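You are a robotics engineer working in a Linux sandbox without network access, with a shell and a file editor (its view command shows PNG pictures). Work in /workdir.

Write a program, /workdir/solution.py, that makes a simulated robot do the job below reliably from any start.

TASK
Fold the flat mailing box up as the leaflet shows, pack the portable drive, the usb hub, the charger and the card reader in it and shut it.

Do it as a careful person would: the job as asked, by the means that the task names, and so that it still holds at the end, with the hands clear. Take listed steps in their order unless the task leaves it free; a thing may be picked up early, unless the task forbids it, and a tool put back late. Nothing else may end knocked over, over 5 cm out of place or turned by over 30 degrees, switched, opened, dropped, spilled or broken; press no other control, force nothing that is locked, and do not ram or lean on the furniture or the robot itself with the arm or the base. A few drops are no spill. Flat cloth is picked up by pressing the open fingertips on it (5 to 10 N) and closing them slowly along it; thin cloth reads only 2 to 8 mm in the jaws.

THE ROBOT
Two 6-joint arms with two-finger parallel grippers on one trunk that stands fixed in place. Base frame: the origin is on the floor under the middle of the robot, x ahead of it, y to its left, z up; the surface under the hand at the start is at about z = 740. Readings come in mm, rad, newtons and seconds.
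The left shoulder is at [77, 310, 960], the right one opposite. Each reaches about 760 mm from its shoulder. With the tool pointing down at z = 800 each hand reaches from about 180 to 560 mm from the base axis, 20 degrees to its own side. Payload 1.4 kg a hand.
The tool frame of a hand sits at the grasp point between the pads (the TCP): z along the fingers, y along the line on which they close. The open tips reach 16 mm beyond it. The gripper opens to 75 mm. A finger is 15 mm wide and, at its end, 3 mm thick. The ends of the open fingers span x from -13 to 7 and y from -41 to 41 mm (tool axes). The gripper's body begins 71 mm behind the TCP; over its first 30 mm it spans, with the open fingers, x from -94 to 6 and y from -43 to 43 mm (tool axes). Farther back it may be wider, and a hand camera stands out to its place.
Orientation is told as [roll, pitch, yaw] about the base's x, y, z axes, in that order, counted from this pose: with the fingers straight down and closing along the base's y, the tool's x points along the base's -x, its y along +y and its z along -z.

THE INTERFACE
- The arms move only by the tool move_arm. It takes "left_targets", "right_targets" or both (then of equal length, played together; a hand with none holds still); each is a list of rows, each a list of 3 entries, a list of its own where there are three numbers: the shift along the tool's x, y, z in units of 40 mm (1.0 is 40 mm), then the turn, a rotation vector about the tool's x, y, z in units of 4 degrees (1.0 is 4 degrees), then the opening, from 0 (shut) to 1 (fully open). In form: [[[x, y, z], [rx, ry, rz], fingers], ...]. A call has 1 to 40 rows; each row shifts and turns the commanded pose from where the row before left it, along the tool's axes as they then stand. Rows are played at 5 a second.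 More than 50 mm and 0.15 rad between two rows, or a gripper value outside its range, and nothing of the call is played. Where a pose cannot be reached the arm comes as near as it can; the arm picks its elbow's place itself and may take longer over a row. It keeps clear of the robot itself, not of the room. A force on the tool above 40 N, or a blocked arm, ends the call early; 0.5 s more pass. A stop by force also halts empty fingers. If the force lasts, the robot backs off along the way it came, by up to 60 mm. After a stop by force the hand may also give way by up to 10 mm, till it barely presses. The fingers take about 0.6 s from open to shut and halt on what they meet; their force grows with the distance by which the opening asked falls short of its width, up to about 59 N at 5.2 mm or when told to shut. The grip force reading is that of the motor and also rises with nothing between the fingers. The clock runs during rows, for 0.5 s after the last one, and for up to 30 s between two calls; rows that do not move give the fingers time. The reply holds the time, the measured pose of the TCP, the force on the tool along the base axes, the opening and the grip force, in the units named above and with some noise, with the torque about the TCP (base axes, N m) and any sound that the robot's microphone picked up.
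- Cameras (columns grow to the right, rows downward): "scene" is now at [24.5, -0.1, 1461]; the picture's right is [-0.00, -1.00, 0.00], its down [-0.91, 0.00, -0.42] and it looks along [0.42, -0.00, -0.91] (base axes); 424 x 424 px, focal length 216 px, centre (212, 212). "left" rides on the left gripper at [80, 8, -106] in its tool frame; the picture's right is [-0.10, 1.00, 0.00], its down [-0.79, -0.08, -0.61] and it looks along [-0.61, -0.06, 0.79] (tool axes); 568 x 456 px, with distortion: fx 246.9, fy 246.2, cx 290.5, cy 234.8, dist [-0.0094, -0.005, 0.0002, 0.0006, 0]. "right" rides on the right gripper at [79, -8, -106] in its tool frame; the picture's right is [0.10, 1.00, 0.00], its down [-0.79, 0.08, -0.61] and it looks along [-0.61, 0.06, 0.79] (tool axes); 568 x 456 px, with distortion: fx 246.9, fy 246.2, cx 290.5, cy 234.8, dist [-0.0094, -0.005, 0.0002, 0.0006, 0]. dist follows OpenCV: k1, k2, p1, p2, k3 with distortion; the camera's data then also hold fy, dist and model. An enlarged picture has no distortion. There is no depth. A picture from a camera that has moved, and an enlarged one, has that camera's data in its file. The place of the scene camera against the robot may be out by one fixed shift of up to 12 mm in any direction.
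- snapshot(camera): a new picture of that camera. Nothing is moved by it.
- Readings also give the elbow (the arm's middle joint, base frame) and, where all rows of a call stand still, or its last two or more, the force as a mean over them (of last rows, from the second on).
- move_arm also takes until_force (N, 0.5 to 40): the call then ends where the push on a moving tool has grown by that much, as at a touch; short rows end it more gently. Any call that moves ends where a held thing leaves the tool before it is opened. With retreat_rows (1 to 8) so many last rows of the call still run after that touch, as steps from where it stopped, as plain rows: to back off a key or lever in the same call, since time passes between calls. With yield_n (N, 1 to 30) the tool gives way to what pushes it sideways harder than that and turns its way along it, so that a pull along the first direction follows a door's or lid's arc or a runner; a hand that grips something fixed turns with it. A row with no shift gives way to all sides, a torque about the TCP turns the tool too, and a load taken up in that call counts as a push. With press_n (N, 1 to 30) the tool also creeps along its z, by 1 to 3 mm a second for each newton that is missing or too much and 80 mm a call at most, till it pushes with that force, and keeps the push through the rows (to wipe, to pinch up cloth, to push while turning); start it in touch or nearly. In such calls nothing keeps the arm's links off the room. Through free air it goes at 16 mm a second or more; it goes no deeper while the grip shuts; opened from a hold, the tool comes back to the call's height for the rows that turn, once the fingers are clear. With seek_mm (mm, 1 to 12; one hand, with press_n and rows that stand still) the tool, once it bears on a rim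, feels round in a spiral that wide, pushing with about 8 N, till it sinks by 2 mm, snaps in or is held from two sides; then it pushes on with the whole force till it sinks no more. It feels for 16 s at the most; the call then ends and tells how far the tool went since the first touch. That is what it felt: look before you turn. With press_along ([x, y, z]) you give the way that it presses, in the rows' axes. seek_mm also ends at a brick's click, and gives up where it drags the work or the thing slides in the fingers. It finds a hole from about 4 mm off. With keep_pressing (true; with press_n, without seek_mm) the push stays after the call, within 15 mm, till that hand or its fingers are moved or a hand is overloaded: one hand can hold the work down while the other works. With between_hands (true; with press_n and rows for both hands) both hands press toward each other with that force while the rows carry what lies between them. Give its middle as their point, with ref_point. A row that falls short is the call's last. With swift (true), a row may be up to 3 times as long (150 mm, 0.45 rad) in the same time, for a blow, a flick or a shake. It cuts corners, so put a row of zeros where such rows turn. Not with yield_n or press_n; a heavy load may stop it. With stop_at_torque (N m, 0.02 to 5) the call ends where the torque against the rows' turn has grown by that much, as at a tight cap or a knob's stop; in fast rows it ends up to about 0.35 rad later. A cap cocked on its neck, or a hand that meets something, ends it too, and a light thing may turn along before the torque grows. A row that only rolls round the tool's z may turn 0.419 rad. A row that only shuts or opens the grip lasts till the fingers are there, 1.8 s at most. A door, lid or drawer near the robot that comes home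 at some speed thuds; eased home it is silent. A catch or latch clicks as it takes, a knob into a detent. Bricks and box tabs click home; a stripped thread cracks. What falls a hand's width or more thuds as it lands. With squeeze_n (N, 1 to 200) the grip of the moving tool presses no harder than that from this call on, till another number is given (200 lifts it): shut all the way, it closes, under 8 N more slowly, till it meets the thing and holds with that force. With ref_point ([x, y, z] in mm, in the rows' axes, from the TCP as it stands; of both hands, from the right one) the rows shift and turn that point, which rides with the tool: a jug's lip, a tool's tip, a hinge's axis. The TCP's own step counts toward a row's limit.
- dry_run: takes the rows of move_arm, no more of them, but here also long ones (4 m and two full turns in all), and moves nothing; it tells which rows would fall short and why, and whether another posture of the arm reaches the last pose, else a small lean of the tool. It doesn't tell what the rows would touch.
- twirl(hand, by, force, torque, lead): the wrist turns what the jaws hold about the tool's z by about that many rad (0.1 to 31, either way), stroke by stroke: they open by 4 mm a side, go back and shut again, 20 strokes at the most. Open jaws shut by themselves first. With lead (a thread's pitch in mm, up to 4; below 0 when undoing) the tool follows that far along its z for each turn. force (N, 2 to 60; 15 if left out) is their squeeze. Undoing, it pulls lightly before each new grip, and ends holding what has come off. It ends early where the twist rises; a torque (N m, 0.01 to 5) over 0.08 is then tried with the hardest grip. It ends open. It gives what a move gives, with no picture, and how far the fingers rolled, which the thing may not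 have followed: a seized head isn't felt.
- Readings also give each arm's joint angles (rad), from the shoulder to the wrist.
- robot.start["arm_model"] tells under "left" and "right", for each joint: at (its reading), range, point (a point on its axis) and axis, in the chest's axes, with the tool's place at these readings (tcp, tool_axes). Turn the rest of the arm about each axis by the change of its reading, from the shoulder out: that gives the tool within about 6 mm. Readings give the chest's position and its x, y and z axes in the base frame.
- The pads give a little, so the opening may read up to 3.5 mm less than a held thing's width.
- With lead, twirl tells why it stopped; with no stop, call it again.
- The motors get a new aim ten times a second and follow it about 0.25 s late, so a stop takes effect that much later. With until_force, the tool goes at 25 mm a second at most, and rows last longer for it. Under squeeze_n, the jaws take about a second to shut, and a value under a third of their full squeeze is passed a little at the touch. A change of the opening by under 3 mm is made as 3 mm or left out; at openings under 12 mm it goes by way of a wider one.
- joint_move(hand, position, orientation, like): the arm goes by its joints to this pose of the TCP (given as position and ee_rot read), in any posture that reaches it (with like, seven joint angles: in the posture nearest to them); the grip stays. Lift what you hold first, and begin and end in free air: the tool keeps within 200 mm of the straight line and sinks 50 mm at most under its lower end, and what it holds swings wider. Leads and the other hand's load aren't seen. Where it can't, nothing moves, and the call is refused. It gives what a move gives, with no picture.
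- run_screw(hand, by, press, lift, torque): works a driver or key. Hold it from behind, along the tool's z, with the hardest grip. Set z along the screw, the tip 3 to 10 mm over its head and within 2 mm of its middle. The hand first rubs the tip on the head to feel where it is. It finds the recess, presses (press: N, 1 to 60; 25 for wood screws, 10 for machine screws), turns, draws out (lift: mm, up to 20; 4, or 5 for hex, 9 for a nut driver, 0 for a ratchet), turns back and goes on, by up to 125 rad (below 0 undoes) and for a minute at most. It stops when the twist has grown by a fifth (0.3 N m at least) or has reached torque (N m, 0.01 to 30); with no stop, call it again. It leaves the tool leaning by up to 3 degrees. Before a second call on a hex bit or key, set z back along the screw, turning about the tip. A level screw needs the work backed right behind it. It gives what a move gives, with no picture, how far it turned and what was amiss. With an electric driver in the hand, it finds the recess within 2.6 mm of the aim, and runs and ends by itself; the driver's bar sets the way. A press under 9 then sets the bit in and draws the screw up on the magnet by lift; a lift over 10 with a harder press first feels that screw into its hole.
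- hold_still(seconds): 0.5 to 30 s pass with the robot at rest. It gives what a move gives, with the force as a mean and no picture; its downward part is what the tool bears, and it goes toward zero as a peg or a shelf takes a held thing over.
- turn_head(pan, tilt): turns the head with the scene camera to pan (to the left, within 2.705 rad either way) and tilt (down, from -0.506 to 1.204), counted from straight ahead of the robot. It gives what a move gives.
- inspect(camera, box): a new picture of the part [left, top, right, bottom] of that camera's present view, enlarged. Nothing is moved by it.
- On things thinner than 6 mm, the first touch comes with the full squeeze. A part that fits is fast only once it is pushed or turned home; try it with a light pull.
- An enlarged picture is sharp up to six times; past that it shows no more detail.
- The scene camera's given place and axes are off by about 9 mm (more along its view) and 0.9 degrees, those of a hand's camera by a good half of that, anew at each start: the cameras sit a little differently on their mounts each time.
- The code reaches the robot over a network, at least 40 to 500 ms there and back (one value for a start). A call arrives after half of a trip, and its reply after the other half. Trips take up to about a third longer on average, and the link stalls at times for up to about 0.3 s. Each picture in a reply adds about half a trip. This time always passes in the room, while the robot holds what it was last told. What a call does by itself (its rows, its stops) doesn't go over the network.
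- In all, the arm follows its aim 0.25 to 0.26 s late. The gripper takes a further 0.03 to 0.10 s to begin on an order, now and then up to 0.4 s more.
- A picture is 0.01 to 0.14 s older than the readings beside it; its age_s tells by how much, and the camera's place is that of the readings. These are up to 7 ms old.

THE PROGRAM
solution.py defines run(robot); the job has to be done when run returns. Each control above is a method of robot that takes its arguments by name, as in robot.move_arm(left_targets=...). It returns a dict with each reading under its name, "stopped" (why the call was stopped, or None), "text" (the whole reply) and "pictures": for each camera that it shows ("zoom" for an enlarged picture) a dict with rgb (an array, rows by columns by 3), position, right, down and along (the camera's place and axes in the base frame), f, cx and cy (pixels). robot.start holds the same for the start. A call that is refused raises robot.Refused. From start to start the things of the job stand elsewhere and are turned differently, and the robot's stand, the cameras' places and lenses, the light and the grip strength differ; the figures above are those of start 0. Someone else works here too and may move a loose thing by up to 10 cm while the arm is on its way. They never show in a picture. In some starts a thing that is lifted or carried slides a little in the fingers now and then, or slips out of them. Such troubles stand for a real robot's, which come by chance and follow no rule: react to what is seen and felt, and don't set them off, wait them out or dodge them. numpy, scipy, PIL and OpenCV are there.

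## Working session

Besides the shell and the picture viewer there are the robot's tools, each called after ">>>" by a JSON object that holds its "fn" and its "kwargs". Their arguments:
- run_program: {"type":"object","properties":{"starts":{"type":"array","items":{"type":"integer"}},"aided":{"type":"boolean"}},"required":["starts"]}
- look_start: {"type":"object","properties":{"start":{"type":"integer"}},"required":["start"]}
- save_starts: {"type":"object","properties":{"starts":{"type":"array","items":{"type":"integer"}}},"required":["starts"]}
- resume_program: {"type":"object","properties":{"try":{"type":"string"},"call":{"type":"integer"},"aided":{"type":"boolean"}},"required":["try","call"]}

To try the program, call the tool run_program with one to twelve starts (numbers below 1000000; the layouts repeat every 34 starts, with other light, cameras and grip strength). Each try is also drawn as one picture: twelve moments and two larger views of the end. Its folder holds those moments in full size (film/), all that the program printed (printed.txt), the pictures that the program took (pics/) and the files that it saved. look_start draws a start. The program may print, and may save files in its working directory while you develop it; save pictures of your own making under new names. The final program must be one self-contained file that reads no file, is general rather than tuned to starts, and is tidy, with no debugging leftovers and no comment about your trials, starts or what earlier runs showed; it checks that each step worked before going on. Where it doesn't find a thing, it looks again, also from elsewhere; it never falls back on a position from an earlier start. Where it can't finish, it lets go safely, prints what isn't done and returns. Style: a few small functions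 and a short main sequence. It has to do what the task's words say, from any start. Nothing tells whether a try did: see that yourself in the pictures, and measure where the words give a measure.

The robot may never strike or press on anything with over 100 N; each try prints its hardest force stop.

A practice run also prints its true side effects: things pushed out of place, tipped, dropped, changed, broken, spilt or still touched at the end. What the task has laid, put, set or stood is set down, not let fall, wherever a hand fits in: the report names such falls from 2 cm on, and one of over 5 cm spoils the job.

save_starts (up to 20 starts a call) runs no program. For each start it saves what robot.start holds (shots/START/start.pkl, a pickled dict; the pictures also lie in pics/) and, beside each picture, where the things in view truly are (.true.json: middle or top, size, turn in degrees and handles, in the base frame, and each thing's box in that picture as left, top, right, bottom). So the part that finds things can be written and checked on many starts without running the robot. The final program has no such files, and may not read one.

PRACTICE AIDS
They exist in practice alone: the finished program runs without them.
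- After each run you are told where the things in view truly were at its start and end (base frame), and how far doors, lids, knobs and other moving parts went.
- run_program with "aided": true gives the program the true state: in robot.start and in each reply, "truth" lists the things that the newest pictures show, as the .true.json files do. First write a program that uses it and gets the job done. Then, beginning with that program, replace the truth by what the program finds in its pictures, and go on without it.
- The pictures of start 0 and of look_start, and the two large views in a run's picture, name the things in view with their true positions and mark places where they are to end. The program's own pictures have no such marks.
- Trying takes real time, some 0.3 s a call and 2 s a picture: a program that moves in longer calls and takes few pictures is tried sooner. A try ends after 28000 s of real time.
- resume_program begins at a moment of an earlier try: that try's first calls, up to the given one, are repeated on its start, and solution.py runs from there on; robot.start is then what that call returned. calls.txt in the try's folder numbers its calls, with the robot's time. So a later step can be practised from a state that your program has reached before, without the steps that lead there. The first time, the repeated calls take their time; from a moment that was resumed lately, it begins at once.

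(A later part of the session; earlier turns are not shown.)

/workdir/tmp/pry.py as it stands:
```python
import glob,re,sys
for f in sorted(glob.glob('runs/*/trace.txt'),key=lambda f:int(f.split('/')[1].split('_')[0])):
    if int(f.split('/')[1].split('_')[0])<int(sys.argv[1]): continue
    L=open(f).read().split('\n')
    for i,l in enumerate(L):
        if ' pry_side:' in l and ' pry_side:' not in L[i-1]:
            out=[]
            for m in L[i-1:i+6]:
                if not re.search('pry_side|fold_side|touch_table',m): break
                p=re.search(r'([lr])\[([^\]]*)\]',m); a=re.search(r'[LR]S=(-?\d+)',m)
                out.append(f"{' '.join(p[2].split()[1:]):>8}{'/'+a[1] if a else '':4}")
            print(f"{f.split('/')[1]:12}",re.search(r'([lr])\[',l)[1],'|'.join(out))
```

```bash
cd /workdir && grep -n -B14 -A8 "TROUBLE" runs/110_start39/trace.txt | cut -c1-190; grep -n "draw:" runs/110_start14/trace.txt | cut -c1-150
```

```text
313-528 fold_flap:1689 r[190 -102 69] lag[0 0 1] F[0 0 0] RLW=95 
314-529 lift_off:993 l[182 47 81] lag[-2 -2 -1] F[0 0 -1] BW=4 dri:373,41,11,y180 
315-531 t987 LOOK q0.83 [351.  -11.8   0.7] true-[-3.  13.8 -0.7] RLW=95(nan) BW=4(nan) 0.4s
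316-533 come_down:1005 r[-70 -15 26] lag[2 0 2] F[0 0 1] o34.0  
317-534 grip_wall:1031 r[-70 -15 25] lag[2 0 3] F[-1 0 1] o8.7 IW=90 @349,2,0 hub:318,40,12,y180 cha:381,-49,13,y-179 
318-535 grip_wall:1034 r[-70 -15 25] lag[2 0 3] F[0 -2 2] o8.7  
319-536 slide_box:1056 r[16 141 27] lag[0 -2 1] F[-1 -1 -1] o8.7 @380,74,-89 dri:420,50,12,y90 hub:418,105,13,y90 cha:330,42,13,y91 rea:332,98,12,y-89 
320-537 release_wall:1039 r[-68 -13 85] lag[0 -2 -2] F[-1 1 0] o29.7 WT=89 
321-539 t1008 LOOK q0.87 [382.   62.  -88.7] true-[-2.  12.  -0.3]  0.2s
322-542 come_down:1005 r[303 -2 12] lag[0 2 1] F[0 -2 1]  
323-543 touch_table:1011 r[302 -3 2] lag[1 3 1] F[1 -1 6]  
324-544 fold_flap:1672 r[279 -1 2] lag[2 1 0] F[1 -1 3]  
325-545 fold_flap:1673 l[184 0 33] lag[-1 0 -1] F[0 0 1]  
326-546 fold_flap:1674 l[181 -4 4] lag[2 4 -2] F[-2 -1 6] r[277 -1 2] lag[4 1 -1] F[1 0 -1] L=4 LF=8 BW=-0 
327:   TROUBLE in play: stopped in row 5 (left hand): the arm was blocked (hand on something outside); the commanded pose is now the measured one
328-547 fold_flap:1676 l[186 0 7] lag[0 0 0] F[0 1 2] r[277 2 2] lag[0 0 0] F[-1 0 0] L=1 LF=10 @380,76,-89  stopped in row 5 (left hand): the arm was blocked (hand on something outside); th
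329-folding the tuck flap: stopped in row 5 (left hand): the arm was blocked (hand on something outside); the commanded pose is now the measured one
330-548 let_go:729 l[153 -16 98] lag[33 16 -91] F[0 0 -1] LF=8 BW=4 hub:418,108,12,y90 
331-550 let_go:729 r[312 -2 102] lag[-34 3 -99] F[1 0 -1]  
332-553 t1038 LOOK q0.87 [381.8  64.2 -88.7] true-[-1.8 11.8 -0.3] LF=8(8) BW=4(nan) 0.2s
333-556 come_down:1005 r[303 -2 11] lag[0 2 2] F[0 -1 1]  
334-557 touch_table:1011 r[303 -3 2] lag[0 3 1] F[1 -1 6]  
335-558 fold_flap:1672 r[281 -2 2] lag[0 2 0] F[1 -1 0]  
16:155 draw:1542 l[225 223 19] lag[2 -1 3] F[-2 0 1]  
17:156 draw:1543 l[227 223 11] lag[0 0 1] F[1 1 3]  
18:157 draw:1544 l[108 228 12] lag[-1 -2 0] F[2 0 5] hub:562,139,9,y-175 
19:158 draw:1545 l[109 229 103] lag[-2 -3 -1] F[2 -1 0]  
26:169 draw:1542 r[335 -103 27] lag[0 1 -1] F[0 -1 0]  
27:170 draw:1543 r[333 -102 13] lag[1 0 3] F[-3 -1 7]  
28:171 draw:1544 r[244 -193 14] lag[3 9 2] F[2 0 7] rea:632,-289,8,y114 
29:172 draw:1545 r[247 -184 103] lag[0 0 3] F[-1 -1 0]  
```

>>> {"fn": "run_program", "kwargs": {"starts": [43,35,36,37,38,40,41,44], "aided": true}}

```text
start 43: the program ran to its end; ended at 1007 s after 623 calls; force stops 0; side effects: none; picture: runs/115_start43/film.png
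truly, at the start (base frame, mm): flat mailing box middle [419.0, 22.0, 741.0], turned -120.0 degrees; portable drive middle [367.0, 247.0, 748.0], turned -98.0 degrees; flat mailing box inside top [420.0, 21.0, 743.0], turned -120.0 degrees; usb hub middle [573.0, 193.0, 749.0], turned -77.0 degrees; charger middle [293.0, -268.0, 750.0], turned -20.0 degrees; card reader middle [467.0, -271.0, 748.0], turned -17.0 degrees; flat mailing box inner wall middle [292.0, 94.0, 741.0], turned to 0.0 degrees (shut 90.0, open 0.0); flat mailing box wall top middle [314.0, 82.0, 741.0], turned to -0.0 degrees (shut 90.0, open 0.0); flat mailing box right side middle [357.0, -86.0, 741.0], turned to 0.0 degrees (shut 90.0, open 0.0); flat mailing box front wall middle [337.0, 69.0, 741.0], turned to -0.0 degrees (shut 90.0, open 0.0); flat mailing box right front ear middle [273.0, -38.0, 741.0], turned to -0.0 degrees (shut 90.0, open 0.0); flat mailing box right back ear middle [439.0, -132.0, 741.0], turned to 0.0 degrees (shut 90.0, open 0.0); flat mailing box left front ear middle [396.0, 178.0, 741.0], turned to -0.0 degrees (shut 90.0, open 0.0); flat mailing box right lid wing middle [524.0, -169.0, 741.0], turned to 0.0 degrees (shut 90.0, open 0.0); flat mailing box left side middle [480.0, 130.0, 741.0], turned to 0.0 degrees (shut 90.0, open 0.0); flat mailing box back wall middle [501.0, -24.0, 741.0], turned to -0.0 degrees (shut 90.0, open 0.0)
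truly, at the end (base frame, mm): flat mailing box middle [385.0, 65.0, 741.0], turned -179.0 degrees; flat mailing box inside top [385.0, 64.0, 743.0], turned -179.0 degrees; usb hub middle [422.0, 98.0, 752.0], turned 91.0 degrees; air bulb middle [295.0, 435.0, 784.0], turned -90.0 degrees; key brush middle [295.0, 495.0, 781.0], turned -90.0 degrees; lens pen middle [295.0, 555.0, 773.0], turned -90.0 degrees; purple cloth middle [478.0, 342.0, 758.0], its own corners [[400.0, 244.0, 775.0], [478.0, 303.0, 741.0], [624.0, 343.0, 741.0], [385.0, 441.0, 741.0]], 34% lying open; flat mailing box wall top middle [384.0, 134.0, 787.0], turned to 89.8 degrees (shut 90.0, open 0.0); flat mailing box front wall middle [384.0, 137.0, 764.0], turned to 89.4 degrees (shut 90.0, open 0.0); flat mailing box inner wall middle [384.0, 130.0, 764.0], turned to 89.3 degrees (shut 90.0, open 0.0); flat mailing box lid flap middle [384.0, 126.0, 764.0], turned to 85.2 degrees (shut 90.0, open 0.0); flat mailing box right side middle [283.0, 64.0, 764.0], turned to 89.7 degrees (shut 90.0, open 0.0); flat mailing box right lid wing middle [289.0, 59.0, 767.0], turned to 93.7 degrees (shut 90.0, open 0.0); kit tray middle [476.0, 590.0, 753.0], turned -90.0 degrees; supply tester middle [220.0, -710.0, 751.0], turned -176.0 degrees; flat mailing box lid middle [385.0, 58.0, 784.0], turned to 94.4 degrees (shut 90.0, open 0.0)
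truly, parts that move: flat mailing box inner wall turns from 90 (shut) to 0 (open) degrees: 0 at the start, 0 to 110.8 on the way, 89.3 at the end; flat mailing box wall top turns from 90 (shut) to 0 (open) degrees: -0 at the start, -0 to 98.5 on the way, 89.8 at the end; flat mailing box right side turns from 90 (shut) to 0 (open) degrees: 0 at the start, 0 to 151.2 on the way, 89.7 at the end; flat mailing box front wall turns from 90 (shut) to 0 (open) degrees: -0 at the start, -0 to 97.3 on the way, 89.4 at the end; flat mailing box right front ear turns from 90 (shut) to 0 (open) degrees: -0 at the start, -41.3 to 156.3 on the way, 89.6 at the end; flat mailing box right back ear turns from 90 (shut) to 0 (open) degrees: 0 at the start, -41.3 to 172.1 on the way, 89.8 at the end; flat mailing box left front ear turns from 90 (shut) to 0 (open) degrees: -0 at the start, -34.5 to 151.8 on the way, 89.6 at the end; flat mailing box right lid wing turns from 90 (shut) to 0 (open) degrees: 0 at the start, 0 to 172 on the way, 93.7 at the end
work -1 [391.  25.   0.]
365 roll_front:1277 r[-70 -67 7] lag[1 -3 0] F[0 -1 13] o9.0 IW=97 WT=83 @390,19,0 tilt1  heard: click, click
ALL DONE
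end t=1006 calls=623 real=1643 cpu=45

start 35: the program ran to its end; ended at 986 s after 592 calls; force stops 0; side effects: none; picture: runs/115_start35/film.png
truly, at the start (base frame, mm): flat mailing box middle [379.0, 31.0, 741.0], turned -93.0 degrees; portable drive middle [301.0, 248.0, 748.0], turned 171.0 degrees; flat mailing box inside top [381.0, 31.0, 743.0], turned -93.0 degrees; usb hub middle [391.0, 274.0, 749.0], turned -171.0 degrees; charger middle [383.0, -193.0, 750.0], turned -93.0 degrees; card reader middle [550.0, -190.0, 748.0], turned 34.0 degrees; flat mailing box left front ear middle [290.0, 160.0, 741.0], turned to -0.0 degrees (shut 90.0, open 0.0); flat mailing box left side middle [386.0, 155.0, 741.0], turned to 0.0 degrees (shut 90.0, open 0.0); flat mailing box left back ear middle [480.0, 149.0, 741.0], turned to 0.0 degrees (shut 90.0, open 0.0); flat mailing box front wall middle [285.0, 36.0, 741.0], turned to -0.0 degrees (shut 90.0, open 0.0); flat mailing box wall top middle [259.0, 38.0, 741.0], turned to -0.0 degrees (shut 90.0, open 0.0); flat mailing box inner wall middle [234.0, 39.0, 741.0], turned to -0.0 degrees (shut 90.0, open 0.0); flat mailing box back wall middle [474.0, 26.0, 741.0], turned to -0.0 degrees (shut 90.0, open 0.0); purple cloth middle [496.0, 396.0, 760.0], its own corners [[442.0, 322.0, 742.0], [510.0, 369.0, 741.0], [621.0, 391.0, 741.0], [391.0, 477.0, 741.0]], 31% lying open; supply tester middle [220.0, -660.0, 751.0], turned -176.0 degrees; flat mailing box left lid wing middle [572.0, 134.0, 741.0], turned to 0.0 degrees (shut 90.0, open 0.0)
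truly, at the end (base frame, mm): flat mailing box middle [384.0, 75.0, 741.0], turned -179.0 degrees; portable drive middle [426.0, 51.0, 751.0], turned 92.0 degrees; flat mailing box inside top [384.0, 73.0, 743.0], turned -179.0 degrees; usb hub middle [421.0, 107.0, 752.0], turned 91.0 degrees; air bulb middle [295.0, 485.0, 784.0], turned -90.0 degrees; key brush middle [295.0, 545.0, 781.0], turned -90.0 degrees; lens pen middle [295.0, 605.0, 773.0], turned -90.0 degrees; purple cloth middle [496.0, 396.0, 760.0], its own corners [[442.0, 322.0, 742.0], [510.0, 369.0, 741.0], [621.0, 391.0, 741.0], [391.0, 477.0, 741.0]], 31% lying open; flat mailing box wall top middle [383.0, 143.0, 787.0], turned to 88.3 degrees (shut 90.0, open 0.0); supply tester middle [220.0, -660.0, 751.0], turned -176.0 degrees; flat mailing box front wall middle [383.0, 146.0, 764.0], turned to 89.4 degrees (shut 90.0, open 0.0); flat mailing box inner wall middle [383.0, 139.0, 765.0], turned to 90.8 degrees (shut 90.0, open 0.0); flat mailing box lid flap middle [383.0, 135.0, 762.0], turned to 84.4 degrees (shut 90.0, open 0.0); flat mailing box right side middle [282.0, 73.0, 764.0], turned to 89.7 degrees (shut 90.0, open 0.0); flat mailing box right lid wing middle [288.0, 68.0, 766.0], turned to 93.8 degrees (shut 90.0, open 0.0); wide supply plug middle [76.0, -656.0, 745.0], turned 165.0 degrees
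truly, parts that move: flat mailing box left front ear turns from 90 (shut) to 0 (open) degrees: -0 at the start, -35.3 to 157.8 on the way, 89.6 at the end; flat mailing box left side turns from 90 (shut) to 0 (open) degrees: 0 at the start, 0 to 149.5 on the way, 91.5 at the end; flat mailing box left back ear turns from 90 (shut) to 0 (open) degrees: 0 at the start, -35.3 to 172.1 on the way, 89.5 at the end; flat mailing box front wall turns from 90 (shut) to 0 (open) degrees: -0 at the start, -0 to 103.5 on the way, 89.4 at the end; flat mailing box wall top turns from 90 (shut) to 0 (open) degrees: -0 at the start, -0 to 97.7 on the way, 88.3 at the end; flat mailing box inner wall turns from 90 (shut) to 0 (open) degrees: -0 at the start, -0 to 112.2 on the way, 90.8 at the end; flat mailing box back wall turns from 90 (shut) to 0 (open) degrees: -0 at the start, -1.4 to 90.6 on the way, 87.4 at the end; flat mailing box left lid wing turns from 90 (shut) to 0 (open) degrees: 0 at the start, 0 to 172 on the way, 94.3 at the end
work 1 [371.  25.   0.]
349 roll_front:1277 r[-72 -67 3] lag[3 -3 4] F[-1 0 11] o9.0 IW=100 WT=80  heard: click, click
ALL DONE
end t=985 calls=592 real=1545 cpu=40

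start 36: the program ran to its end; ended at 1090 s after 662 calls; force stops 2, the hardest at 40 N; side effects: none; picture: runs/115_start36/film.png
truly, at the start (base frame, mm): flat mailing box middle [443.0, -112.0, 741.0], turned -82.0 degrees; portable drive middle [369.0, 210.0, 748.0], turned 43.0 degrees; flat mailing box inside top [445.0, -112.0, 743.0], turned -82.0 degrees; usb hub middle [612.0, 113.0, 749.0], turned 172.0 degrees; charger middle [606.0, -281.0, 750.0], turned -168.0 degrees; card reader middle [329.0, -325.0, 748.0], turned 160.0 degrees; flat mailing box left front ear middle [331.0, -2.0, 741.0], turned to -0.0 degrees (shut 90.0, open 0.0); flat mailing box left side middle [427.0, 11.0, 741.0], turned to 0.0 degrees (shut 90.0, open 0.0); flat mailing box inner wall middle [299.0, -131.0, 741.0], turned to 0.0 degrees (shut 90.0, open 0.0); flat mailing box wall top middle [324.0, -128.0, 741.0], turned to -0.0 degrees (shut 90.0, open 0.0); flat mailing box front wall middle [350.0, -124.0, 741.0], turned to -0.0 degrees (shut 90.0, open 0.0); flat mailing box right front ear middle [363.0, -248.0, 741.0], turned to -0.0 degrees (shut 90.0, open 0.0); flat mailing box left back ear middle [520.0, 23.0, 741.0], turned to 0.0 degrees (shut 90.0, open 0.0); flat mailing box right side middle [459.0, -235.0, 741.0], turned to 0.0 degrees (shut 90.0, open 0.0); flat mailing box back wall middle [537.0, -100.0, 741.0], turned to -0.0 degrees (shut 90.0, open 0.0); air bulb middle [295.0, 385.0, 784.0], turned -90.0 degrees
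truly, at the end (base frame, mm): flat mailing box middle [386.0, 73.0, 741.0], turned -179.0 degrees; portable drive middle [426.0, 49.0, 751.0], turned -90.0 degrees; flat mailing box inside top [386.0, 71.0, 743.0], turned -179.0 degrees; usb hub middle [427.0, 105.0, 752.0], turned 90.0 degrees; key brush middle [295.0, 445.0, 781.0], turned -90.0 degrees; air bulb middle [295.0, 385.0, 784.0], turned -90.0 degrees; lens pen middle [295.0, 505.0, 773.0], turned -90.0 degrees; flat mailing box wall top middle [385.0, 141.0, 787.0], turned to 90.1 degrees (shut 90.0, open 0.0); purple cloth middle [496.0, 296.0, 760.0], its own corners [[442.0, 222.0, 742.0], [510.0, 269.0, 741.0], [621.0, 291.0, 741.0], [391.0, 377.0, 741.0]], 31% lying open; flat mailing box front wall middle [385.0, 145.0, 764.0], turned to 89.4 degrees (shut 90.0, open 0.0); flat mailing box inner wall middle [385.0, 138.0, 764.0], turned to 89.0 degrees (shut 90.0, open 0.0); flat mailing box lid flap middle [385.0, 133.0, 762.0], turned to 84.3 degrees (shut 90.0, open 0.0); kit tray middle [476.0, 540.0, 753.0], turned -90.0 degrees; flat mailing box right side middle [284.0, 72.0, 764.0], turned to 89.7 degrees (shut 90.0, open 0.0); flat mailing box right lid wing middle [290.0, 67.0, 766.0], turned to 93.4 degrees (shut 90.0, open 0.0); flat mailing box lid middle [386.0, 66.0, 783.0], turned to 95.3 degrees (shut 90.0, open 0.0)
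truly, parts that move: flat mailing box left front ear turns from 90 (shut) to 0 (open) degrees: -0 at the start, -38.2 to 159.9 on the way, 89.6 at the end; flat mailing box left side turns from 90 (shut) to 0 (open) degrees: 0 at the start, 0 to 150.3 on the way, 91.5 at the end; flat mailing box inner wall turns from 90 (shut) to 0 (open) degrees: 0 at the start, 0 to 110.8 on the way, 89 at the end; flat mailing box wall top turns from 90 (shut) to 0 (open) degrees: -0 at the start, -0 to 98.5 on the way, 90.1 at the end; flat mailing box front wall turns from 90 (shut) to 0 (open) degrees: -0 at the start, -0 to 101.8 on the way, 89.4 at the end; flat mailing box right front ear turns from 90 (shut) to 0 (open) degrees: -0 at the start, -36.6 to 151.7 on the way, 89.6 at the end; flat mailing box left back ear turns from 90 (shut) to 0 (open) degrees: 0 at the start, -38.1 to 172.1 on the way, 89.5 at the end; flat mailing box right side turns from 90 (shut) to 0 (open) degrees: 0 at the start, 0 to 149.8 on the way, 89.7 at the end
work -1 [371. -75.   0.]
377 roll_front:1277 r[-66 -68 7] lag[-2 -2 0] F[1 1 13] o8.9 IW=97 WT=84 @373,-79,1 tilt1  heard: click, click
   TROUBLE in play: stopped in row 3 (right hand): the force on the tool passed its limit at 40 N (the readings are from after the stop); the commanded pose is now the measured one
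folding the back wall up: stopped in row 3 (right hand): the force on the tool passed its limit at 40 N (the readings are from after the stop); the commanded pose is now the measured one
   TROUBLE in play: stopped in row 4 (right hand): the force on the tool passed its limit at 40 N (the readings are from after the stop); the commanded pose is now the measured one
folding the back wall up: stopped in row 4 (right hand): the force on the tool passed its limit at 40 N (the readings are from after the stop); the commanded pose is now the measured one
   TROUBLE in play: stopped in row 2 (left hand): the held thing left the tool; the commanded pose is now the measured one
folding the back wall up: stopped in row 2 (left hand): the held thing left the tool; the commanded pose is now the measured one
ALL DONE
end t=1090 calls=662 real=1682 cpu=47

start 37: the program ran to its end; ended at 398 s after 207 calls; force stops 0; side effects: none; picture: runs/115_start37/film.png
truly, at the start (base frame, mm): flat mailing box middle [348.0, 3.0, 741.0], turned -66.0 degrees; portable drive middle [285.0, 271.0, 748.0], turned -176.0 degrees; flat mailing box inside top [350.0, 4.0, 743.0], turned -66.0 degrees; usb hub middle [583.0, 273.0, 749.0], turned -127.0 degrees; charger middle [342.0, -235.0, 750.0], turned 131.0 degrees; card reader middle [574.0, -212.0, 748.0], turned 97.0 degrees; flat mailing box right front ear middle [311.0, -150.0, 741.0], turned to -0.0 degrees (shut 90.0, open 0.0); flat mailing box right side middle [399.0, -110.0, 741.0], turned to 0.0 degrees (shut 90.0, open 0.0); flat mailing box right back ear middle [484.0, -72.0, 741.0], turned to 0.0 degrees (shut 90.0, open 0.0); flat mailing box front wall middle [262.0, -36.0, 741.0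], turned to -0.0 degrees (shut 90.0, open 0.0); flat mailing box left side middle [297.0, 116.0, 741.0], turned to 0.0 degrees (shut 90.0, open 0.0); flat mailing box wall top middle [239.0, -46.0, 741.0], turned to -0.0 degrees (shut 90.0, open 0.0); flat mailing box inner wall middle [215.0, -57.0, 741.0], turned to -0.0 degrees (shut 90.0, open 0.0); flat mailing box left back ear middle [383.0, 154.0, 741.0], turned to 0.0 degrees (shut 90.0, open 0.0); flat mailing box left front ear middle [209.0, 77.0, 741.0], turned to -0.0 degrees (shut 90.0, open 0.0); flat mailing box back wall middle [434.0, 41.0, 741.0], turned to -0.0 degrees (shut 90.0, open 0.0)
truly, at the end (base frame, mm): flat mailing box middle [349.0, 3.0, 741.0], turned -66.0 degrees; portable drive middle [285.0, 271.0, 748.0], turned -176.0 degrees; flat mailing box inside top [350.0, 4.0, 743.0], turned -66.0 degrees; usb hub middle [583.0, 273.0, 749.0], turned -127.0 degrees; charger middle [342.0, -235.0, 750.0], turned 131.0 degrees; card reader middle [574.0, -212.0, 748.0], turned 97.0 degrees; air bulb middle [245.0, 485.0, 784.0], turned -90.0 degrees; key brush middle [245.0, 545.0, 781.0], turned -90.0 degrees; purple cloth middle [446.0, 396.0, 760.0], its own corners [[392.0, 322.0, 742.0], [460.0, 369.0, 741.0], [571.0, 391.0, 741.0], [341.0, 477.0, 741.0]], 31% lying open; lens pen middle [245.0, 605.0, 773.0], turned -90.0 degrees; flat mailing box right front ear middle [311.0, -149.0, 742.0], turned to 0.0 degrees (shut 90.0, open 0.0); flat mailing box left back ear middle [389.0, 143.0, 762.0], turned to -0.0 degrees (shut 90.0, open 0.0); flat mailing box left side middle [303.0, 105.0, 762.0], turned to 64.1 degrees (shut 90.0, open 0.0); supply tester middle [170.0, -660.0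, 751.0], turned -176.0 degrees; flat mailing box left lid wing middle [473.0, 183.0, 742.0], turned to -0.0 degrees (shut 90.0, open 0.0); flat mailing box left front ear middle [215.0, 66.0, 762.0], turned to -0.0 degrees (shut 90.0, open 0.0)
truly, parts that move: flat mailing box right front ear turns from 90 (shut) to 0 (open) degrees: -0 at the start, -0 to -0 on the way, 0 at the end; flat mailing box right side turns from 90 (shut) to 0 (open) degrees: 0 at the start, 0 to 0.1 on the way, 0.1 at the end; flat mailing box right back ear turns from 90 (shut) to 0 (open) degrees: 0 at the start, 0 to 0.1 on the way, 0.1 at the end; flat mailing box front wall turns from 90 (shut) to 0 (open) degrees: -0 at the start, -0 to -0 on the way, 0 at the end; flat mailing box left side turns from 90 (shut) to 0 (open) degrees: 0 at the start, 0 to 106.3 on the way, 64.1 at the end; flat mailing box wall top turns from 90 (shut) to 0 (open) degrees: -0 at the start, -0 to -0 on the way, -0 at the end; flat mailing box inner wall turns from 90 (shut) to 0 (open) degrees: -0 at the start, -0 to -0 on the way, -0 at the end; flat mailing box left back ear turns from 90 (shut) to 0 (open) degrees: 0 at the start, 0 to 0.1 on the way, -0 at the end
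work 1 [351.   0.   0.]
   TROUBLE in play: stopped in row 30 (left hand): the arm was blocked (hand on something outside); the commanded pose is now the measured one
folding the side walls up: stopped in row 30 (left hand): the arm was blocked (hand on something outside); the commanded pose is now the measured one
folding the side walls up: the left hand is not where it should be
folding the side walls up: the left hand is not where it should be
folding the side walls up: the left hand is not where it should be
ENDED GiveUp('folding the side walls up') [('plan', 6), ('fold_tray', 1811), ('ensure', 1797)]
end t=397 calls=207 real=506 cpu=15

start 38: the program ran to its end; ended at 988 s after 686 calls; force stops 0; side effects: none; picture: runs/115_start38/film.png
truly, at the start (base frame, mm): flat mailing box middle [389.0, -38.0, 741.0], turned -102.0 degrees; portable drive middle [432.0, 165.0, 748.0], turned 45.0 degrees; flat mailing box inside top [390.0, -39.0, 743.0], turned -102.0 degrees; usb hub middle [597.0, 131.0, 749.0], turned 141.0 degrees; charger middle [307.0, -280.0, 750.0], turned 111.0 degrees; card reader middle [395.0, -334.0, 748.0], turned -144.0 degrees; flat mailing box left front ear middle [319.0, 103.0, 741.0], turned to -0.0 degrees (shut 90.0, open 0.0); flat mailing box right side middle [364.0, -160.0, 741.0], turned to 0.0 degrees (shut 90.0, open 0.0); flat mailing box right front ear middle [269.0, -140.0, 741.0], turned to -0.0 degrees (shut 90.0, open 0.0); flat mailing box left side middle [414.0, 83.0, 741.0], turned to 0.0 degrees (shut 90.0, open 0.0); flat mailing box front wall middle [296.0, -19.0, 741.0], turned to -0.0 degrees (shut 90.0, open 0.0); flat mailing box wall top middle [271.0, -14.0, 741.0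], turned to -0.0 degrees (shut 90.0, open 0.0); flat mailing box inner wall middle [246.0, -9.0, 741.0], turned to -0.0 degrees (shut 90.0, open 0.0); flat mailing box right back ear middle [455.0, -179.0, 741.0], turned to 0.0 degrees (shut 90.0, open 0.0); flat mailing box left back ear middle [506.0, 64.0, 741.0], turned to 0.0 degrees (shut 90.0, open 0.0); flat mailing box right lid wing middle [548.0, -188.0, 741.0], turned to 0.0 degrees (shut 90.0, open 0.0)
truly, at the end (base frame, mm): flat mailing box middle [387.0, 70.0, 741.0], turned 180.0 degrees; portable drive middle [426.0, 42.0, 751.0], turned -91.0 degrees; flat mailing box inside top [387.0, 69.0, 743.0], turned 180.0 degrees; usb hub middle [428.0, 101.0, 752.0], turned 90.0 degrees; charger middle [337.0, 40.0, 753.0], turned 91.0 degrees; card reader middle [343.0, 98.0, 751.0], turned -90.0 degrees; key brush middle [295.0, 445.0, 781.0], turned -90.0 degrees; air bulb middle [295.0, 385.0, 784.0], turned -90.0 degrees; lens pen middle [295.0, 505.0, 773.0], turned -90.0 degrees; purple cloth middle [485.0, 302.0, 758.0], its own corners [[386.0, 264.0, 746.0], [493.0, 264.0, 741.0], [622.0, 292.0, 741.0], [389.0, 377.0, 741.0]], 32% lying open; flat mailing box wall top middle [387.0, 139.0, 787.0], turned to 89.4 degrees (shut 90.0, open 0.0); flat mailing box front wall middle [387.0, 142.0, 764.0], turned to 89.4 degrees (shut 90.0, open 0.0); flat mailing box inner wall middle [387.0, 135.0, 764.0], turned to 89.7 degrees (shut 90.0, open 0.0); flat mailing box lid flap middle [387.0, 130.0, 763.0], turned to 84.9 degrees (shut 90.0, open 0.0); kit tray middle [476.0, 540.0, 753.0], turned -90.0 degrees; flat mailing box right side middle [285.0, 70.0, 764.0], turned to 89.7 degrees (shut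 90.0, open 0.0)
truly, parts that move: flat mailing box left front ear turns from 90 (shut) to 0 (open) degrees: -0 at the start, -34.7 to 156.1 on the way, 89.6 at the end; flat mailing box right side turns from 90 (shut) to 0 (open) degrees: 0 at the start, 0 to 152.7 on the way, 89.7 at the end; flat mailing box right front ear turns from 90 (shut) to 0 (open) degrees: -0 at the start, -46.5 to 153.9 on the way, 89.6 at the end; flat mailing box left side turns from 90 (shut) to 0 (open) degrees: 0 at the start, 0 to 149.3 on the way, 91.5 at the end; flat mailing box front wall turns from 90 (shut) to 0 (open) degrees: -0 at the start, -0 to 103.8 on the way, 89.4 at the end; flat mailing box wall top turns from 90 (shut) to 0 (open) degrees: -0 at the start, -0 to 97.4 on the way, 89.4 at the end; flat mailing box inner wall turns from 90 (shut) to 0 (open) degrees: -0 at the start, -0 to 110.8 on the way, 89.7 at the end; flat mailing box right back ear turns from 90 (shut) to 0 (open) degrees: 0 at the start, -46.5 to 172 on the way, 89.9 at the end
work -1 [371. -50.   0.]
415 roll_front:1277 r[-71 -66 6] lag[3 -4 1] F[1 -1 10] o9.0 IW=99 WT=82 @370,-51,1 tilt1  heard: click, click
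ALL DONE
end t=988 calls=686 real=1571 cpu=44

start 40: the program ran to its end; ended at 1068 s after 609 calls; force stops 0; side effects: none; picture: runs/115_start40/film.png
truly, at the start (base frame, mm): flat mailing box middle [384.0, -73.0, 741.0], turned -76.0 degrees; portable drive middle [390.0, 150.0, 748.0], turned -113.0 degrees; flat mailing box inside top [385.0, -72.0, 743.0], turned -76.0 degrees; usb hub middle [615.0, 173.0, 749.0], turned -95.0 degrees; charger middle [485.0, -332.0, 750.0], turned -81.0 degrees; card reader middle [593.0, -279.0, 748.0], turned -33.0 degrees; key brush middle [295.0, 445.0, 781.0], turned -90.0 degrees; air bulb middle [295.0, 385.0, 784.0], turned -90.0 degrees; lens pen middle [295.0, 505.0, 773.0], turned -90.0 degrees; purple cloth middle [496.0, 296.0, 760.0], its own corners [[442.0, 222.0, 742.0], [510.0, 269.0, 741.0], [621.0, 291.0, 741.0], [391.0, 377.0, 741.0]], 31% lying open; kit tray middle [476.0, 540.0, 753.0], turned -90.0 degrees; supply tester middle [220.0, -760.0, 751.0], turned -176.0 degrees; flat mailing box right front ear middle [319.0, -216.0, 741.0], turned to -0.0 degrees (shut 90.0, open 0.0); wide supply plug middle [75.0, -756.0, 745.0], turned 165.0 degrees; screwdriver middle [-15.0, -760.0, 751.0], turned -178.0 degrees; flat mailing box right side middle [413.0, -193.0, 741.0], turned to 0.0 degrees (shut 90.0, open 0.0)
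truly, at the end (base frame, mm): flat mailing box middle [380.0, 68.0, 741.0], turned -177.0 degrees; flat mailing box inside top [380.0, 67.0, 743.0], turned -177.0 degrees; usb hub middle [418.0, 100.0, 752.0], turned 93.0 degrees; key brush middle [295.0, 445.0, 781.0], turned -90.0 degrees; air bulb middle [295.0, 385.0, 784.0], turned -90.0 degrees; lens pen middle [295.0, 505.0, 773.0], turned -90.0 degrees; flat mailing box wall top middle [377.0, 137.0, 787.0], turned to 88.6 degrees (shut 90.0, open 0.0); purple cloth middle [496.0, 296.0, 760.0], its own corners [[442.0, 222.0, 742.0], [510.0, 269.0, 741.0], [621.0, 291.0, 741.0], [391.0, 377.0, 741.0]], 31% lying open; flat mailing box front wall middle [377.0, 140.0, 764.0], turned to 89.4 degrees (shut 90.0, open 0.0); flat mailing box inner wall middle [377.0, 133.0, 765.0], turned to 90.4 degrees (shut 90.0, open 0.0); flat mailing box lid flap middle [377.0, 128.0, 764.0], turned to 85.2 degrees (shut 90.0, open 0.0); kit tray middle [476.0, 540.0, 753.0], turned -90.0 degrees; flat mailing box right side middle [278.0, 64.0, 764.0], turned to 89.7 degrees (shut 90.0, open 0.0); flat mailing box right lid wing middle [284.0, 59.0, 767.0], turned to 93.9 degrees (shut 90.0, open 0.0); flat mailing box lid middle [380.0, 61.0, 784.0], turned to 94.4 degrees (shut 90.0, open 0.0); flat mailing box right back ear middle [307.0, -3.0, 764.0], turned to 89.5 degrees (shut 90.0, open 0.0)
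truly, parts that move: flat mailing box right front ear turns from 90 (shut) to 0 (open) degrees: -0 at the start, -38.5 to 153.1 on the way, 89.6 at the end; flat mailing box right side turns from 90 (shut) to 0 (open) degrees: 0 at the start, 0 to 150.4 on the way, 89.7 at the end; flat mailing box inner wall turns from 90 (shut) to 0 (open) degrees: -0 at the start, -0 to 115 on the way, 90.4 at the end; flat mailing box wall top turns from 90 (shut) to 0 (open) degrees: -0 at the start, -0 to 98.5 on the way, 88.6 at the end; flat mailing box front wall turns from 90 (shut) to 0 (open) degrees: -0 at the start, -0 to 97.6 on the way, 89.4 at the end; flat mailing box left side turns from 90 (shut) to 0 (open) degrees: 0 at the start, 0 to 153.7 on the way, 91.5 at the end; flat mailing box left front ear turns from 90 (shut) to 0 (open) degrees: -0 at the start, -50.2 to 156.7 on the way, 89.6 at the end; flat mailing box left back ear turns from 90 (shut) to 0 (open) degrees: 0 at the start, -50.1 to 172.1 on the way, 89.5 at the end
work -1 [351. -75.   0.]
345 roll_front:1277 r[-69 -69 6] lag[0 -1 1] F[1 0 9] o9.0 IW=100 WT=81 @351,-76,1 tilt1  heard: click, click
   TROUBLE in play: stopped in row 6 (right hand): the held thing left the tool; the commanded pose is now the measured one
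moving the charger: stopped in row 6 (right hand): the held thing left the tool; the commanded pose is now the measured one
ALL DONE
end t=1067 calls=609 real=1613 cpu=41

start 41: the program ran to its end; ended at 1034 s after 622 calls; force stops 0; side effects: none; picture: runs/115_start41/film.png
truly, at the start (base frame, mm): flat mailing box middle [451.0, -150.0, 741.0], turned -85.0 degrees; portable drive middle [338.0, 90.0, 748.0], turned 36.0 degrees; flat mailing box inside top [453.0, -150.0, 743.0], turned -85.0 degrees; usb hub middle [635.0, 104.0, 749.0], turned 156.0 degrees; charger middle [346.0, -340.0, 750.0], turned 169.0 degrees; card reader middle [501.0, -372.0, 748.0], turned -123.0 degrees; flat mailing box right front ear middle [365.0, -282.0, 741.0], turned to -0.0 degrees (shut 90.0, open 0.0); flat mailing box right side middle [462.0, -274.0, 741.0], turned to 0.0 degrees (shut 90.0, open 0.0); flat mailing box left front ear middle [344.0, -35.0, 741.0], turned to -0.0 degrees (shut 90.0, open 0.0); flat mailing box front wall middle [357.0, -158.0, 741.0], turned to -0.0 degrees (shut 90.0, open 0.0); flat mailing box wall top middle [331.0, -161.0, 741.0], turned to -0.0 degrees (shut 90.0, open 0.0); flat mailing box inner wall middle [306.0, -163.0, 741.0], turned to 0.0 degrees (shut 90.0, open 0.0); flat mailing box right back ear middle [555.0, -266.0, 741.0], turned to 0.0 degrees (shut 90.0, open 0.0); flat mailing box left side middle [440.0, -27.0, 741.0], turned to 0.0 degrees (shut 90.0, open 0.0); flat mailing box back wall middle [545.0, -142.0, 741.0], turned to -0.0 degrees (shut 90.0, open 0.0); flat mailing box left back ear middle [534.0, -19.0, 741.0], turned to 0.0 degrees (shut 90.0, open 0.0)
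truly, at the end (base frame, mm): flat mailing box middle [384.0, 70.0, 741.0], turned -178.0 degrees; flat mailing box inside top [384.0, 68.0, 743.0], turned -178.0 degrees; usb hub middle [423.0, 102.0, 752.0], turned -87.0 degrees; key brush middle [295.0, 395.0, 781.0], turned -90.0 degrees; lens pen middle [295.0, 455.0, 773.0], turned -90.0 degrees; air bulb middle [295.0, 335.0, 784.0], turned -90.0 degrees; flat mailing box wall top middle [382.0, 138.0, 787.0], turned to 88.8 degrees (shut 90.0, open 0.0); flat mailing box front wall middle [381.0, 142.0, 764.0], turned to 89.4 degrees (shut 90.0, open 0.0); flat mailing box inner wall middle [382.0, 135.0, 765.0], turned to 90.3 degrees (shut 90.0, open 0.0); kit tray middle [476.0, 490.0, 753.0], turned -90.0 degrees; flat mailing box lid flap middle [382.0, 130.0, 762.0], turned to 84.5 degrees (shut 90.0, open 0.0); purple cloth middle [498.0, 240.0, 759.0], its own corners [[435.0, 168.0, 743.0], [510.0, 208.0, 741.0], [634.0, 252.0, 741.0], [390.0, 323.0, 741.0]], 34% lying open; flat mailing box right side middle [282.0, 67.0, 764.0], turned to 89.7 degrees (shut 90.0, open 0.0); flat mailing box right lid wing middle [288.0, 62.0, 766.0], turned to 93.2 degrees (shut 90.0, open 0.0); flat mailing box lid middle [384.0, 63.0, 784.0], turned to 95.1 degrees (shut 90.0, open 0.0); flat mailing box left lid wing middle [480.0, 68.0, 766.0], turned to 94.1 degrees (shut 90.0, open 0.0)
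truly, parts that move: flat mailing box right front ear turns from 90 (shut) to 0 (open) degrees: -0 at the start, -34.6 to 151.1 on the way, 89.6 at the end; flat mailing box right side turns from 90 (shut) to 0 (open) degrees: 0 at the start, 0 to 149.2 on the way, 89.7 at the end; flat mailing box left front ear turns from 90 (shut) to 0 (open) degrees: -0 at the start, -37.8 to 156.7 on the way, 89.6 at the end; flat mailing box front wall turns from 90 (shut) to 0 (open) degrees: -0 at the start, -0 to 97.9 on the way, 89.4 at the end; flat mailing box wall top turns from 90 (shut) to 0 (open) degrees: -0 at the start, -0 to 97.7 on the way, 88.8 at the end; flat mailing box inner wall turns from 90 (shut) to 0 (open) degrees: 0 at the start, 0 to 110.8 on the way, 90.3 at the end; flat mailing box right back ear turns from 90 (shut) to 0 (open) degrees: 0 at the start, -34.5 to 172 on the way, 89.9 at the end; flat mailing box left side turns from 90 (shut) to 0 (open) degrees: 0 at the start, 0 to 150.2 on the way, 91.5 at the end
work -1 [371. -75.   0.]
376 roll_front:1277 r[-69 -68 7] lag[0 -2 0] F[0 1 10] o9.0 IW=99 WT=81 @371,-78,3 tilt1  heard: click, click
ALL DONE
end t=1034 calls=622 real=1618 cpu=46

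start 44: the program ran to its end; ended at 1096 s after 936 calls; force stops 0; side effects: none; picture: runs/115_start44/film.png
truly, at the start (base frame, mm): flat mailing box middle [342.0, -123.0, 741.0], turned -63.0 degrees; portable drive middle [321.0, 105.0, 748.0], turned 22.0 degrees; flat mailing box inside top [344.0, -122.0, 743.0], turned -63.0 degrees; usb hub middle [197.0, 65.0, 749.0], turned -1.0 degrees; charger middle [240.0, -370.0, 750.0], turned -116.0 degrees; card reader middle [490.0, -347.0, 748.0], turned 153.0 degrees; flat mailing box left side middle [286.0, -12.0, 741.0], turned to 0.0 degrees (shut 90.0, open 0.0); flat mailing box left back ear middle [370.0, 30.0, 741.0], turned to 0.0 degrees (shut 90.0, open 0.0); flat mailing box left front ear middle [200.0, -56.0, 741.0], turned to -0.0 degrees (shut 90.0, open 0.0); flat mailing box right front ear middle [313.0, -277.0, 741.0], turned to -0.0 degrees (shut 90.0, open 0.0); flat mailing box left lid wing middle [456.0, 63.0, 741.0], turned to 0.0 degrees (shut 90.0, open 0.0); flat mailing box back wall middle [426.0, -80.0, 741.0], turned to -0.0 degrees (shut 90.0, open 0.0); flat mailing box front wall middle [258.0, -166.0, 741.0], turned to -0.0 degrees (shut 90.0, open 0.0); flat mailing box right side middle [399.0, -233.0, 741.0], turned to 0.0 degrees (shut 90.0, open 0.0); flat mailing box wall top middle [235.0, -177.0, 741.0], turned to -0.0 degrees (shut 90.0, open 0.0); purple cloth middle [396.0, 246.0, 760.0], its own corners [[342.0, 172.0, 742.0], [410.0, 219.0, 741.0], [521.0, 241.0, 741.0], [291.0, 327.0, 741.0]], 31% lying open
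truly, at the end (base frame, mm): flat mailing box middle [384.0, 69.0, 741.0], turned -178.0 degrees; flat mailing box inside top [384.0, 68.0, 743.0], turned -178.0 degrees; usb hub middle [425.0, 102.0, 752.0], turned -88.0 degrees; key brush middle [195.0, 395.0, 781.0], turned -90.0 degrees; lens pen middle [195.0, 455.0, 773.0], turned -90.0 degrees; air bulb middle [195.0, 335.0, 784.0], turned -90.0 degrees; kit tray middle [376.0, 490.0, 753.0], turned -90.0 degrees; purple cloth middle [399.0, 241.0, 760.0], its own corners [[373.0, 143.0, 744.0], [409.0, 214.0, 741.0], [521.0, 241.0, 741.0], [289.0, 328.0, 741.0]], 31% lying open; flat mailing box wall top middle [382.0, 138.0, 787.0], turned to 88.2 degrees (shut 90.0, open 0.0); flat mailing box front wall middle [382.0, 141.0, 764.0], turned to 89.4 degrees (shut 90.0, open 0.0); flat mailing box inner wall middle [382.0, 134.0, 765.0], turned to 90.9 degrees (shut 90.0, open 0.0); flat mailing box lid flap middle [382.0, 129.0, 762.0], turned to 84.3 degrees (shut 90.0, open 0.0); flat mailing box right side middle [282.0, 66.0, 764.0], turned to 89.7 degrees (shut 90.0, open 0.0); flat mailing box right lid wing middle [288.0, 61.0, 766.0], turned to 93.3 degrees (shut 90.0, open 0.0); flat mailing box lid middle [384.0, 62.0, 783.0], turned to 95.3 degrees (shut 90.0, open 0.0); flat mailing box left side middle [485.0, 73.0, 764.0], turned to 91.4 degrees (shut 90.0, open 0.0)
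truly, parts that move: flat mailing box left side turns from 90 (shut) to 0 (open) degrees: 0 at the start, 0 to 144.9 on the way, 91.4 at the end; flat mailing box left back ear turns from 90 (shut) to 0 (open) degrees: 0 at the start, -22 to 172.1 on the way, 89.5 at the end; flat mailing box left front ear turns from 90 (shut) to 0 (open) degrees: -0 at the start, -22 to 157.6 on the way, 89.6 at the end; flat mailing box right front ear turns from 90 (shut) to 0 (open) degrees: -0 at the start, -33.3 to 153.4 on the way, 89.6 at the end; flat mailing box left lid wing turns from 90 (shut) to 0 (open) degrees: 0 at the start, 0 to 172 on the way, 94.1 at the end; flat mailing box back wall turns from 90 (shut) to 0 (open) degrees: -0 at the start, -1.3 to 90.6 on the way, 87.4 at the end; flat mailing box front wall turns from 90 (shut) to 0 (open) degrees: -0 at the start, -0 to 104.3 on the way, 89.4 at the end; flat mailing box right side turns from 90 (shut) to 0 (open) degrees: 0 at the start, 0 to 148.9 on the way, 89.7 at the end
work -1 [ 351. -100.    0.]
moving the usb hub: it is not where it was
moving the usb hub: it is not where it was
   TROUBLE in play: a pose was out of reach
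folding the side walls up: a pose was out of reach
   TROUBLE in play: a pose was out of reach
folding the ears in: the left hand is not where it should be
613 roll_front:1277 r[-69 -68 7] lag[0 -2 0] F[0 1 11] o8.8 IW=99 WT=81 @358,-109,2 tilt1  heard: click, click
ALL DONE
end t=1096 calls=936 real=1800 cpu=56
```

```bash
cd /workdir && grep -v "^[0-9]* HOVER" runs/115_start37/trace.txt | cut -c1-170 | tail -62; python3 tmp/pry.py 115
```

```text
2 park:717 @348,3,24 dri:285,271,8,y-176 hub:583,273,9,y-127 cha:342,-235,10,y131 rea:574,-212,8,y97 
4 t5 LOOK q0.73 [366.5   5.8  24.6] true-[-18.5  -2.8  -0.6]  0.1s
5 t5 LOOK q0.76 [366.8   5.5  24.4] true-[-18.8  -2.5  -0.4]  0.1s
73 t131 LOOK q0.76 [367.    5.8  24.6] true-[-19.   -2.8  -0.6]  0.1s
141 t249 LOOK q0.76 [367.2   5.8  24.6] true-[-19.2  -2.8  -0.6]  0.1s
work 1 [351.   0.   0.]
153 hold_down:988 r[-1 -60 10] lag[1 2 2] F[-1 0 1]  
154 hold_down:989 r[-7 -61 -4] lag[7 3 6] F[1 -1 22]  
156 come_down:1005 l[-2 157 11] lag[2 -2 -1] F[0 0 1]  
157 touch_table:1011 l[-2 157 0] lag[2 -10 0] F[0 2 4]  
158 pry_side:1082 l[1 143 0] lag[-1 4 0] F[0 12 3] r[-4 -57 -2] lag[4 -1 5] F[2 -6 22]  
   TROUBLE in play: stopped in row 30 (left hand): the arm was blocked (hand on something outside); the commanded pose is now the measured one
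159 pry_side:1083 l[-1 147 29] lag[0 0 0] F[0 0 0] LS=12  stopped in row 30 (left hand): the arm was blocked (hand on something outside); the commanded pose is now the me
folding the side walls up: stopped in row 30 (left hand): the arm was blocked (hand on something outside); the commanded pose is now the measured one
160 let_go:729 l[0 136 142] lag[-1 11 -113] F[0 0 -1]  
162 let_go:729 r[-15 -67 111] lag[20 9 -106] F[1 0 0]  
165 t296 LOOK q0.77 [340.6   4.1  24.6] true-[ 8.4 -1.1 -0.6] LS=12(12) LFE=2(-0) LBE=2(0) 0.3s
167 hold_down:988 r[-2 -59 12] lag[2 1 0] F[-1 1 0]  
168 hold_down:989 r[-7 -61 -3] lag[7 3 6] F[2 0 22]  
170 come_down:1005 l[-1 155 9] lag[1 0 1] F[0 0 1]  
171 touch_table:1011 l[-3 155 0] lag[3 -8 0] F[1 2 4]  
172 pry_side:1082 l[0 145 0] lag[0 2 0] F[-1 15 4] r[-5 -56 -2] lag[5 -2 5] F[2 -6 20]  
173 pry_side:1083 l[30 30 47] lag[-30 108 -21] F[1 0 -1] LS=64 
folding the side walls up: the left hand is not where it should be
174 let_go:729 l[22 48 159] lag[-22 91 -133] F[0 1 0]  
176 let_go:729 r[-23 -70 109] lag[23 12 -106] F[0 0 -1]  
179 t333 LOOK q0.80 [340.9   3.9  24.4] true-[ 8.1 -0.9 -0.4] LS=64(64) LFE=0(-0) LBE=2(-0) 0.3s
181 hold_down:988 r[-1 -60 12] lag[1 2 -1] F[-1 0 1]  
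182 hold_down:989 r[-8 -61 -3] lag[8 3 6] F[3 -1 21]  
184 come_down:1005 l[-2 156 11] lag[2 -1 -1] F[0 0 1]  
185 touch_table:1011 l[-2 155 0] lag[2 -8 0] F[1 2 3]  
186 fold_side:1101 l[-1 140 0] lag[1 7 0] F[1 3 5]  
187 pry_side:1082 l[8 100 2] lag[-8 47 -2] F[-2 8 3] r[-5 -57 -2] lag[5 -1 5] F[2 -6 22] LS=106 
folding the side walls up: the left hand is not where it should be
188 let_go:729 l[5 107 117] lag[-5 40 -117] F[0 -1 0] LS=64 
190 let_go:729 r[-20 -68 110] lag[20 10 -107] F[0 0 1]  
193 t365 LOOK q0.80 [340.6   4.1  24.3] true-[ 8.4 -1.1 -0.3] LS=64(64) LFE=1(-0) LBE=2(-0) 0.3s
195 hold_down:988 r[-2 -60 10] lag[2 2 1] F[0 0 1]  
196 hold_down:989 r[-7 -62 -3] lag[7 4 6] F[2 0 22]  
198 come_down:1005 l[-3 153 10] lag[3 2 0] F[0 0 0]  
199 touch_table:1011 l[-3 154 0] lag[3 -7 0] F[0 2 4]  
200 fold_side:1101 l[0 134 1] lag[0 13 -1] F[0 4 6] LS=70 
201 pry_side:1082 l[7 100 1] lag[-7 47 -1] F[-2 8 1] r[-6 -57 -2] lag[6 -1 5] F[3 -6 22] LS=106 
folding the side walls up: the left hand is not where it should be
202 let_go:729 l[4 107 116] lag[-4 40 -117] F[2 1 0] LS=64 
204 let_go:729 r[-22 -69 109] lag[22 11 -107] F[0 -1 -1]  
207 t397 LOOK q0.80 [340.6   4.1  24.3] true-[ 8.4 -1.1 -0.3] LS=64(64) LFE=1(-0) LBE=2(-0) 0.3s
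ENDED GiveUp('folding the side walls up') [('plan', 6), ('fold_tray', 1811), ('ensure', 1797)]
end t=397 calls=207 real=506 cpu=15
115_start35  l    152 0    |   141 0    |  133 24/31 |  156 18/11 |   141 3    |  113 39/72 |   72 18/150
115_start35  r   -152 1    |  -141 0    | -134 23/30 | -158 19/11 |  -142 4    | -112 40/74 |  -69 19/152
115_start43  r   -156 0    |  -141 2    | -133 27/34 | -154 18/12 |  -141 4/10 | -108 40/78 |  -71 16/151
115_start43  l    152 0    |   142 0    |  133 25/33 |  155 19/12 |   141 3    |  113 37/72 |   71 17/149
115_start41  r  -152 -3    | -140 -4    | -132 22/32 | -155 19/12 |  -141 2/10 | -115 37/68 |  -69 14/149
115_start41  l    153 2    |   141 2    |  135 21/25 |  157 18/8  |   143 5/6  |  115 43/68 |   67 19/150
115_start37  l    157 0    |   143 0    
115_start37  l 
115_start37  l    155 0    |   145 0    |   30 47/64 
115_start37  l    140 0    |   100 2/106
115_start37  l    134 1/70 |   100 1/106
115_start38  r   -152 0    |  -141 0    | -132 27/36 | -153 19/13 |  -141 3    | -109 38/77 |  -67 16/153
115_start38  l    154 0    |   141 1    |  135 22/28 |  156 20/9  |   143 4    |  112 41/74 |   71 17/149
115_start40  r   -151 0    |  -140 0    | -132 25/34 | -154 19/13 |  -140 7    | -113 39/70 |  -67 17/150
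115_start40  l   153 -1    |   142 0    |  135 22/29 |  155 18/10 |   143 3/9  |  110 41/77 |   67 16/154
115_start36  r  -152 -1    | -140 -1    | -134 19/25 | -156 15/8  |  -143 4/5  | -121 39/60 |  -69 16/150
115_start36  l    150 0    |   141 1    |  133 25/31 |  156 18/11 |   141 3    |  108 40/77 |   70 16/150
115_start44  r   -145 0    |  -139 0    | -135 18/22 | -153 19/6  |  -142 4/3  | -119 32/7  |   -49 3    
115_start44  r   -150 1    |  -141 0    | -125 30/52 | -157 19/24 |  -136 7    | -110 33/73 |  -71 16/149
115_start44  l    158 0    |   141 1    |  136 19/24 |  161 15/7  |   142 3    |  127 32/49 |   81 12/145
```

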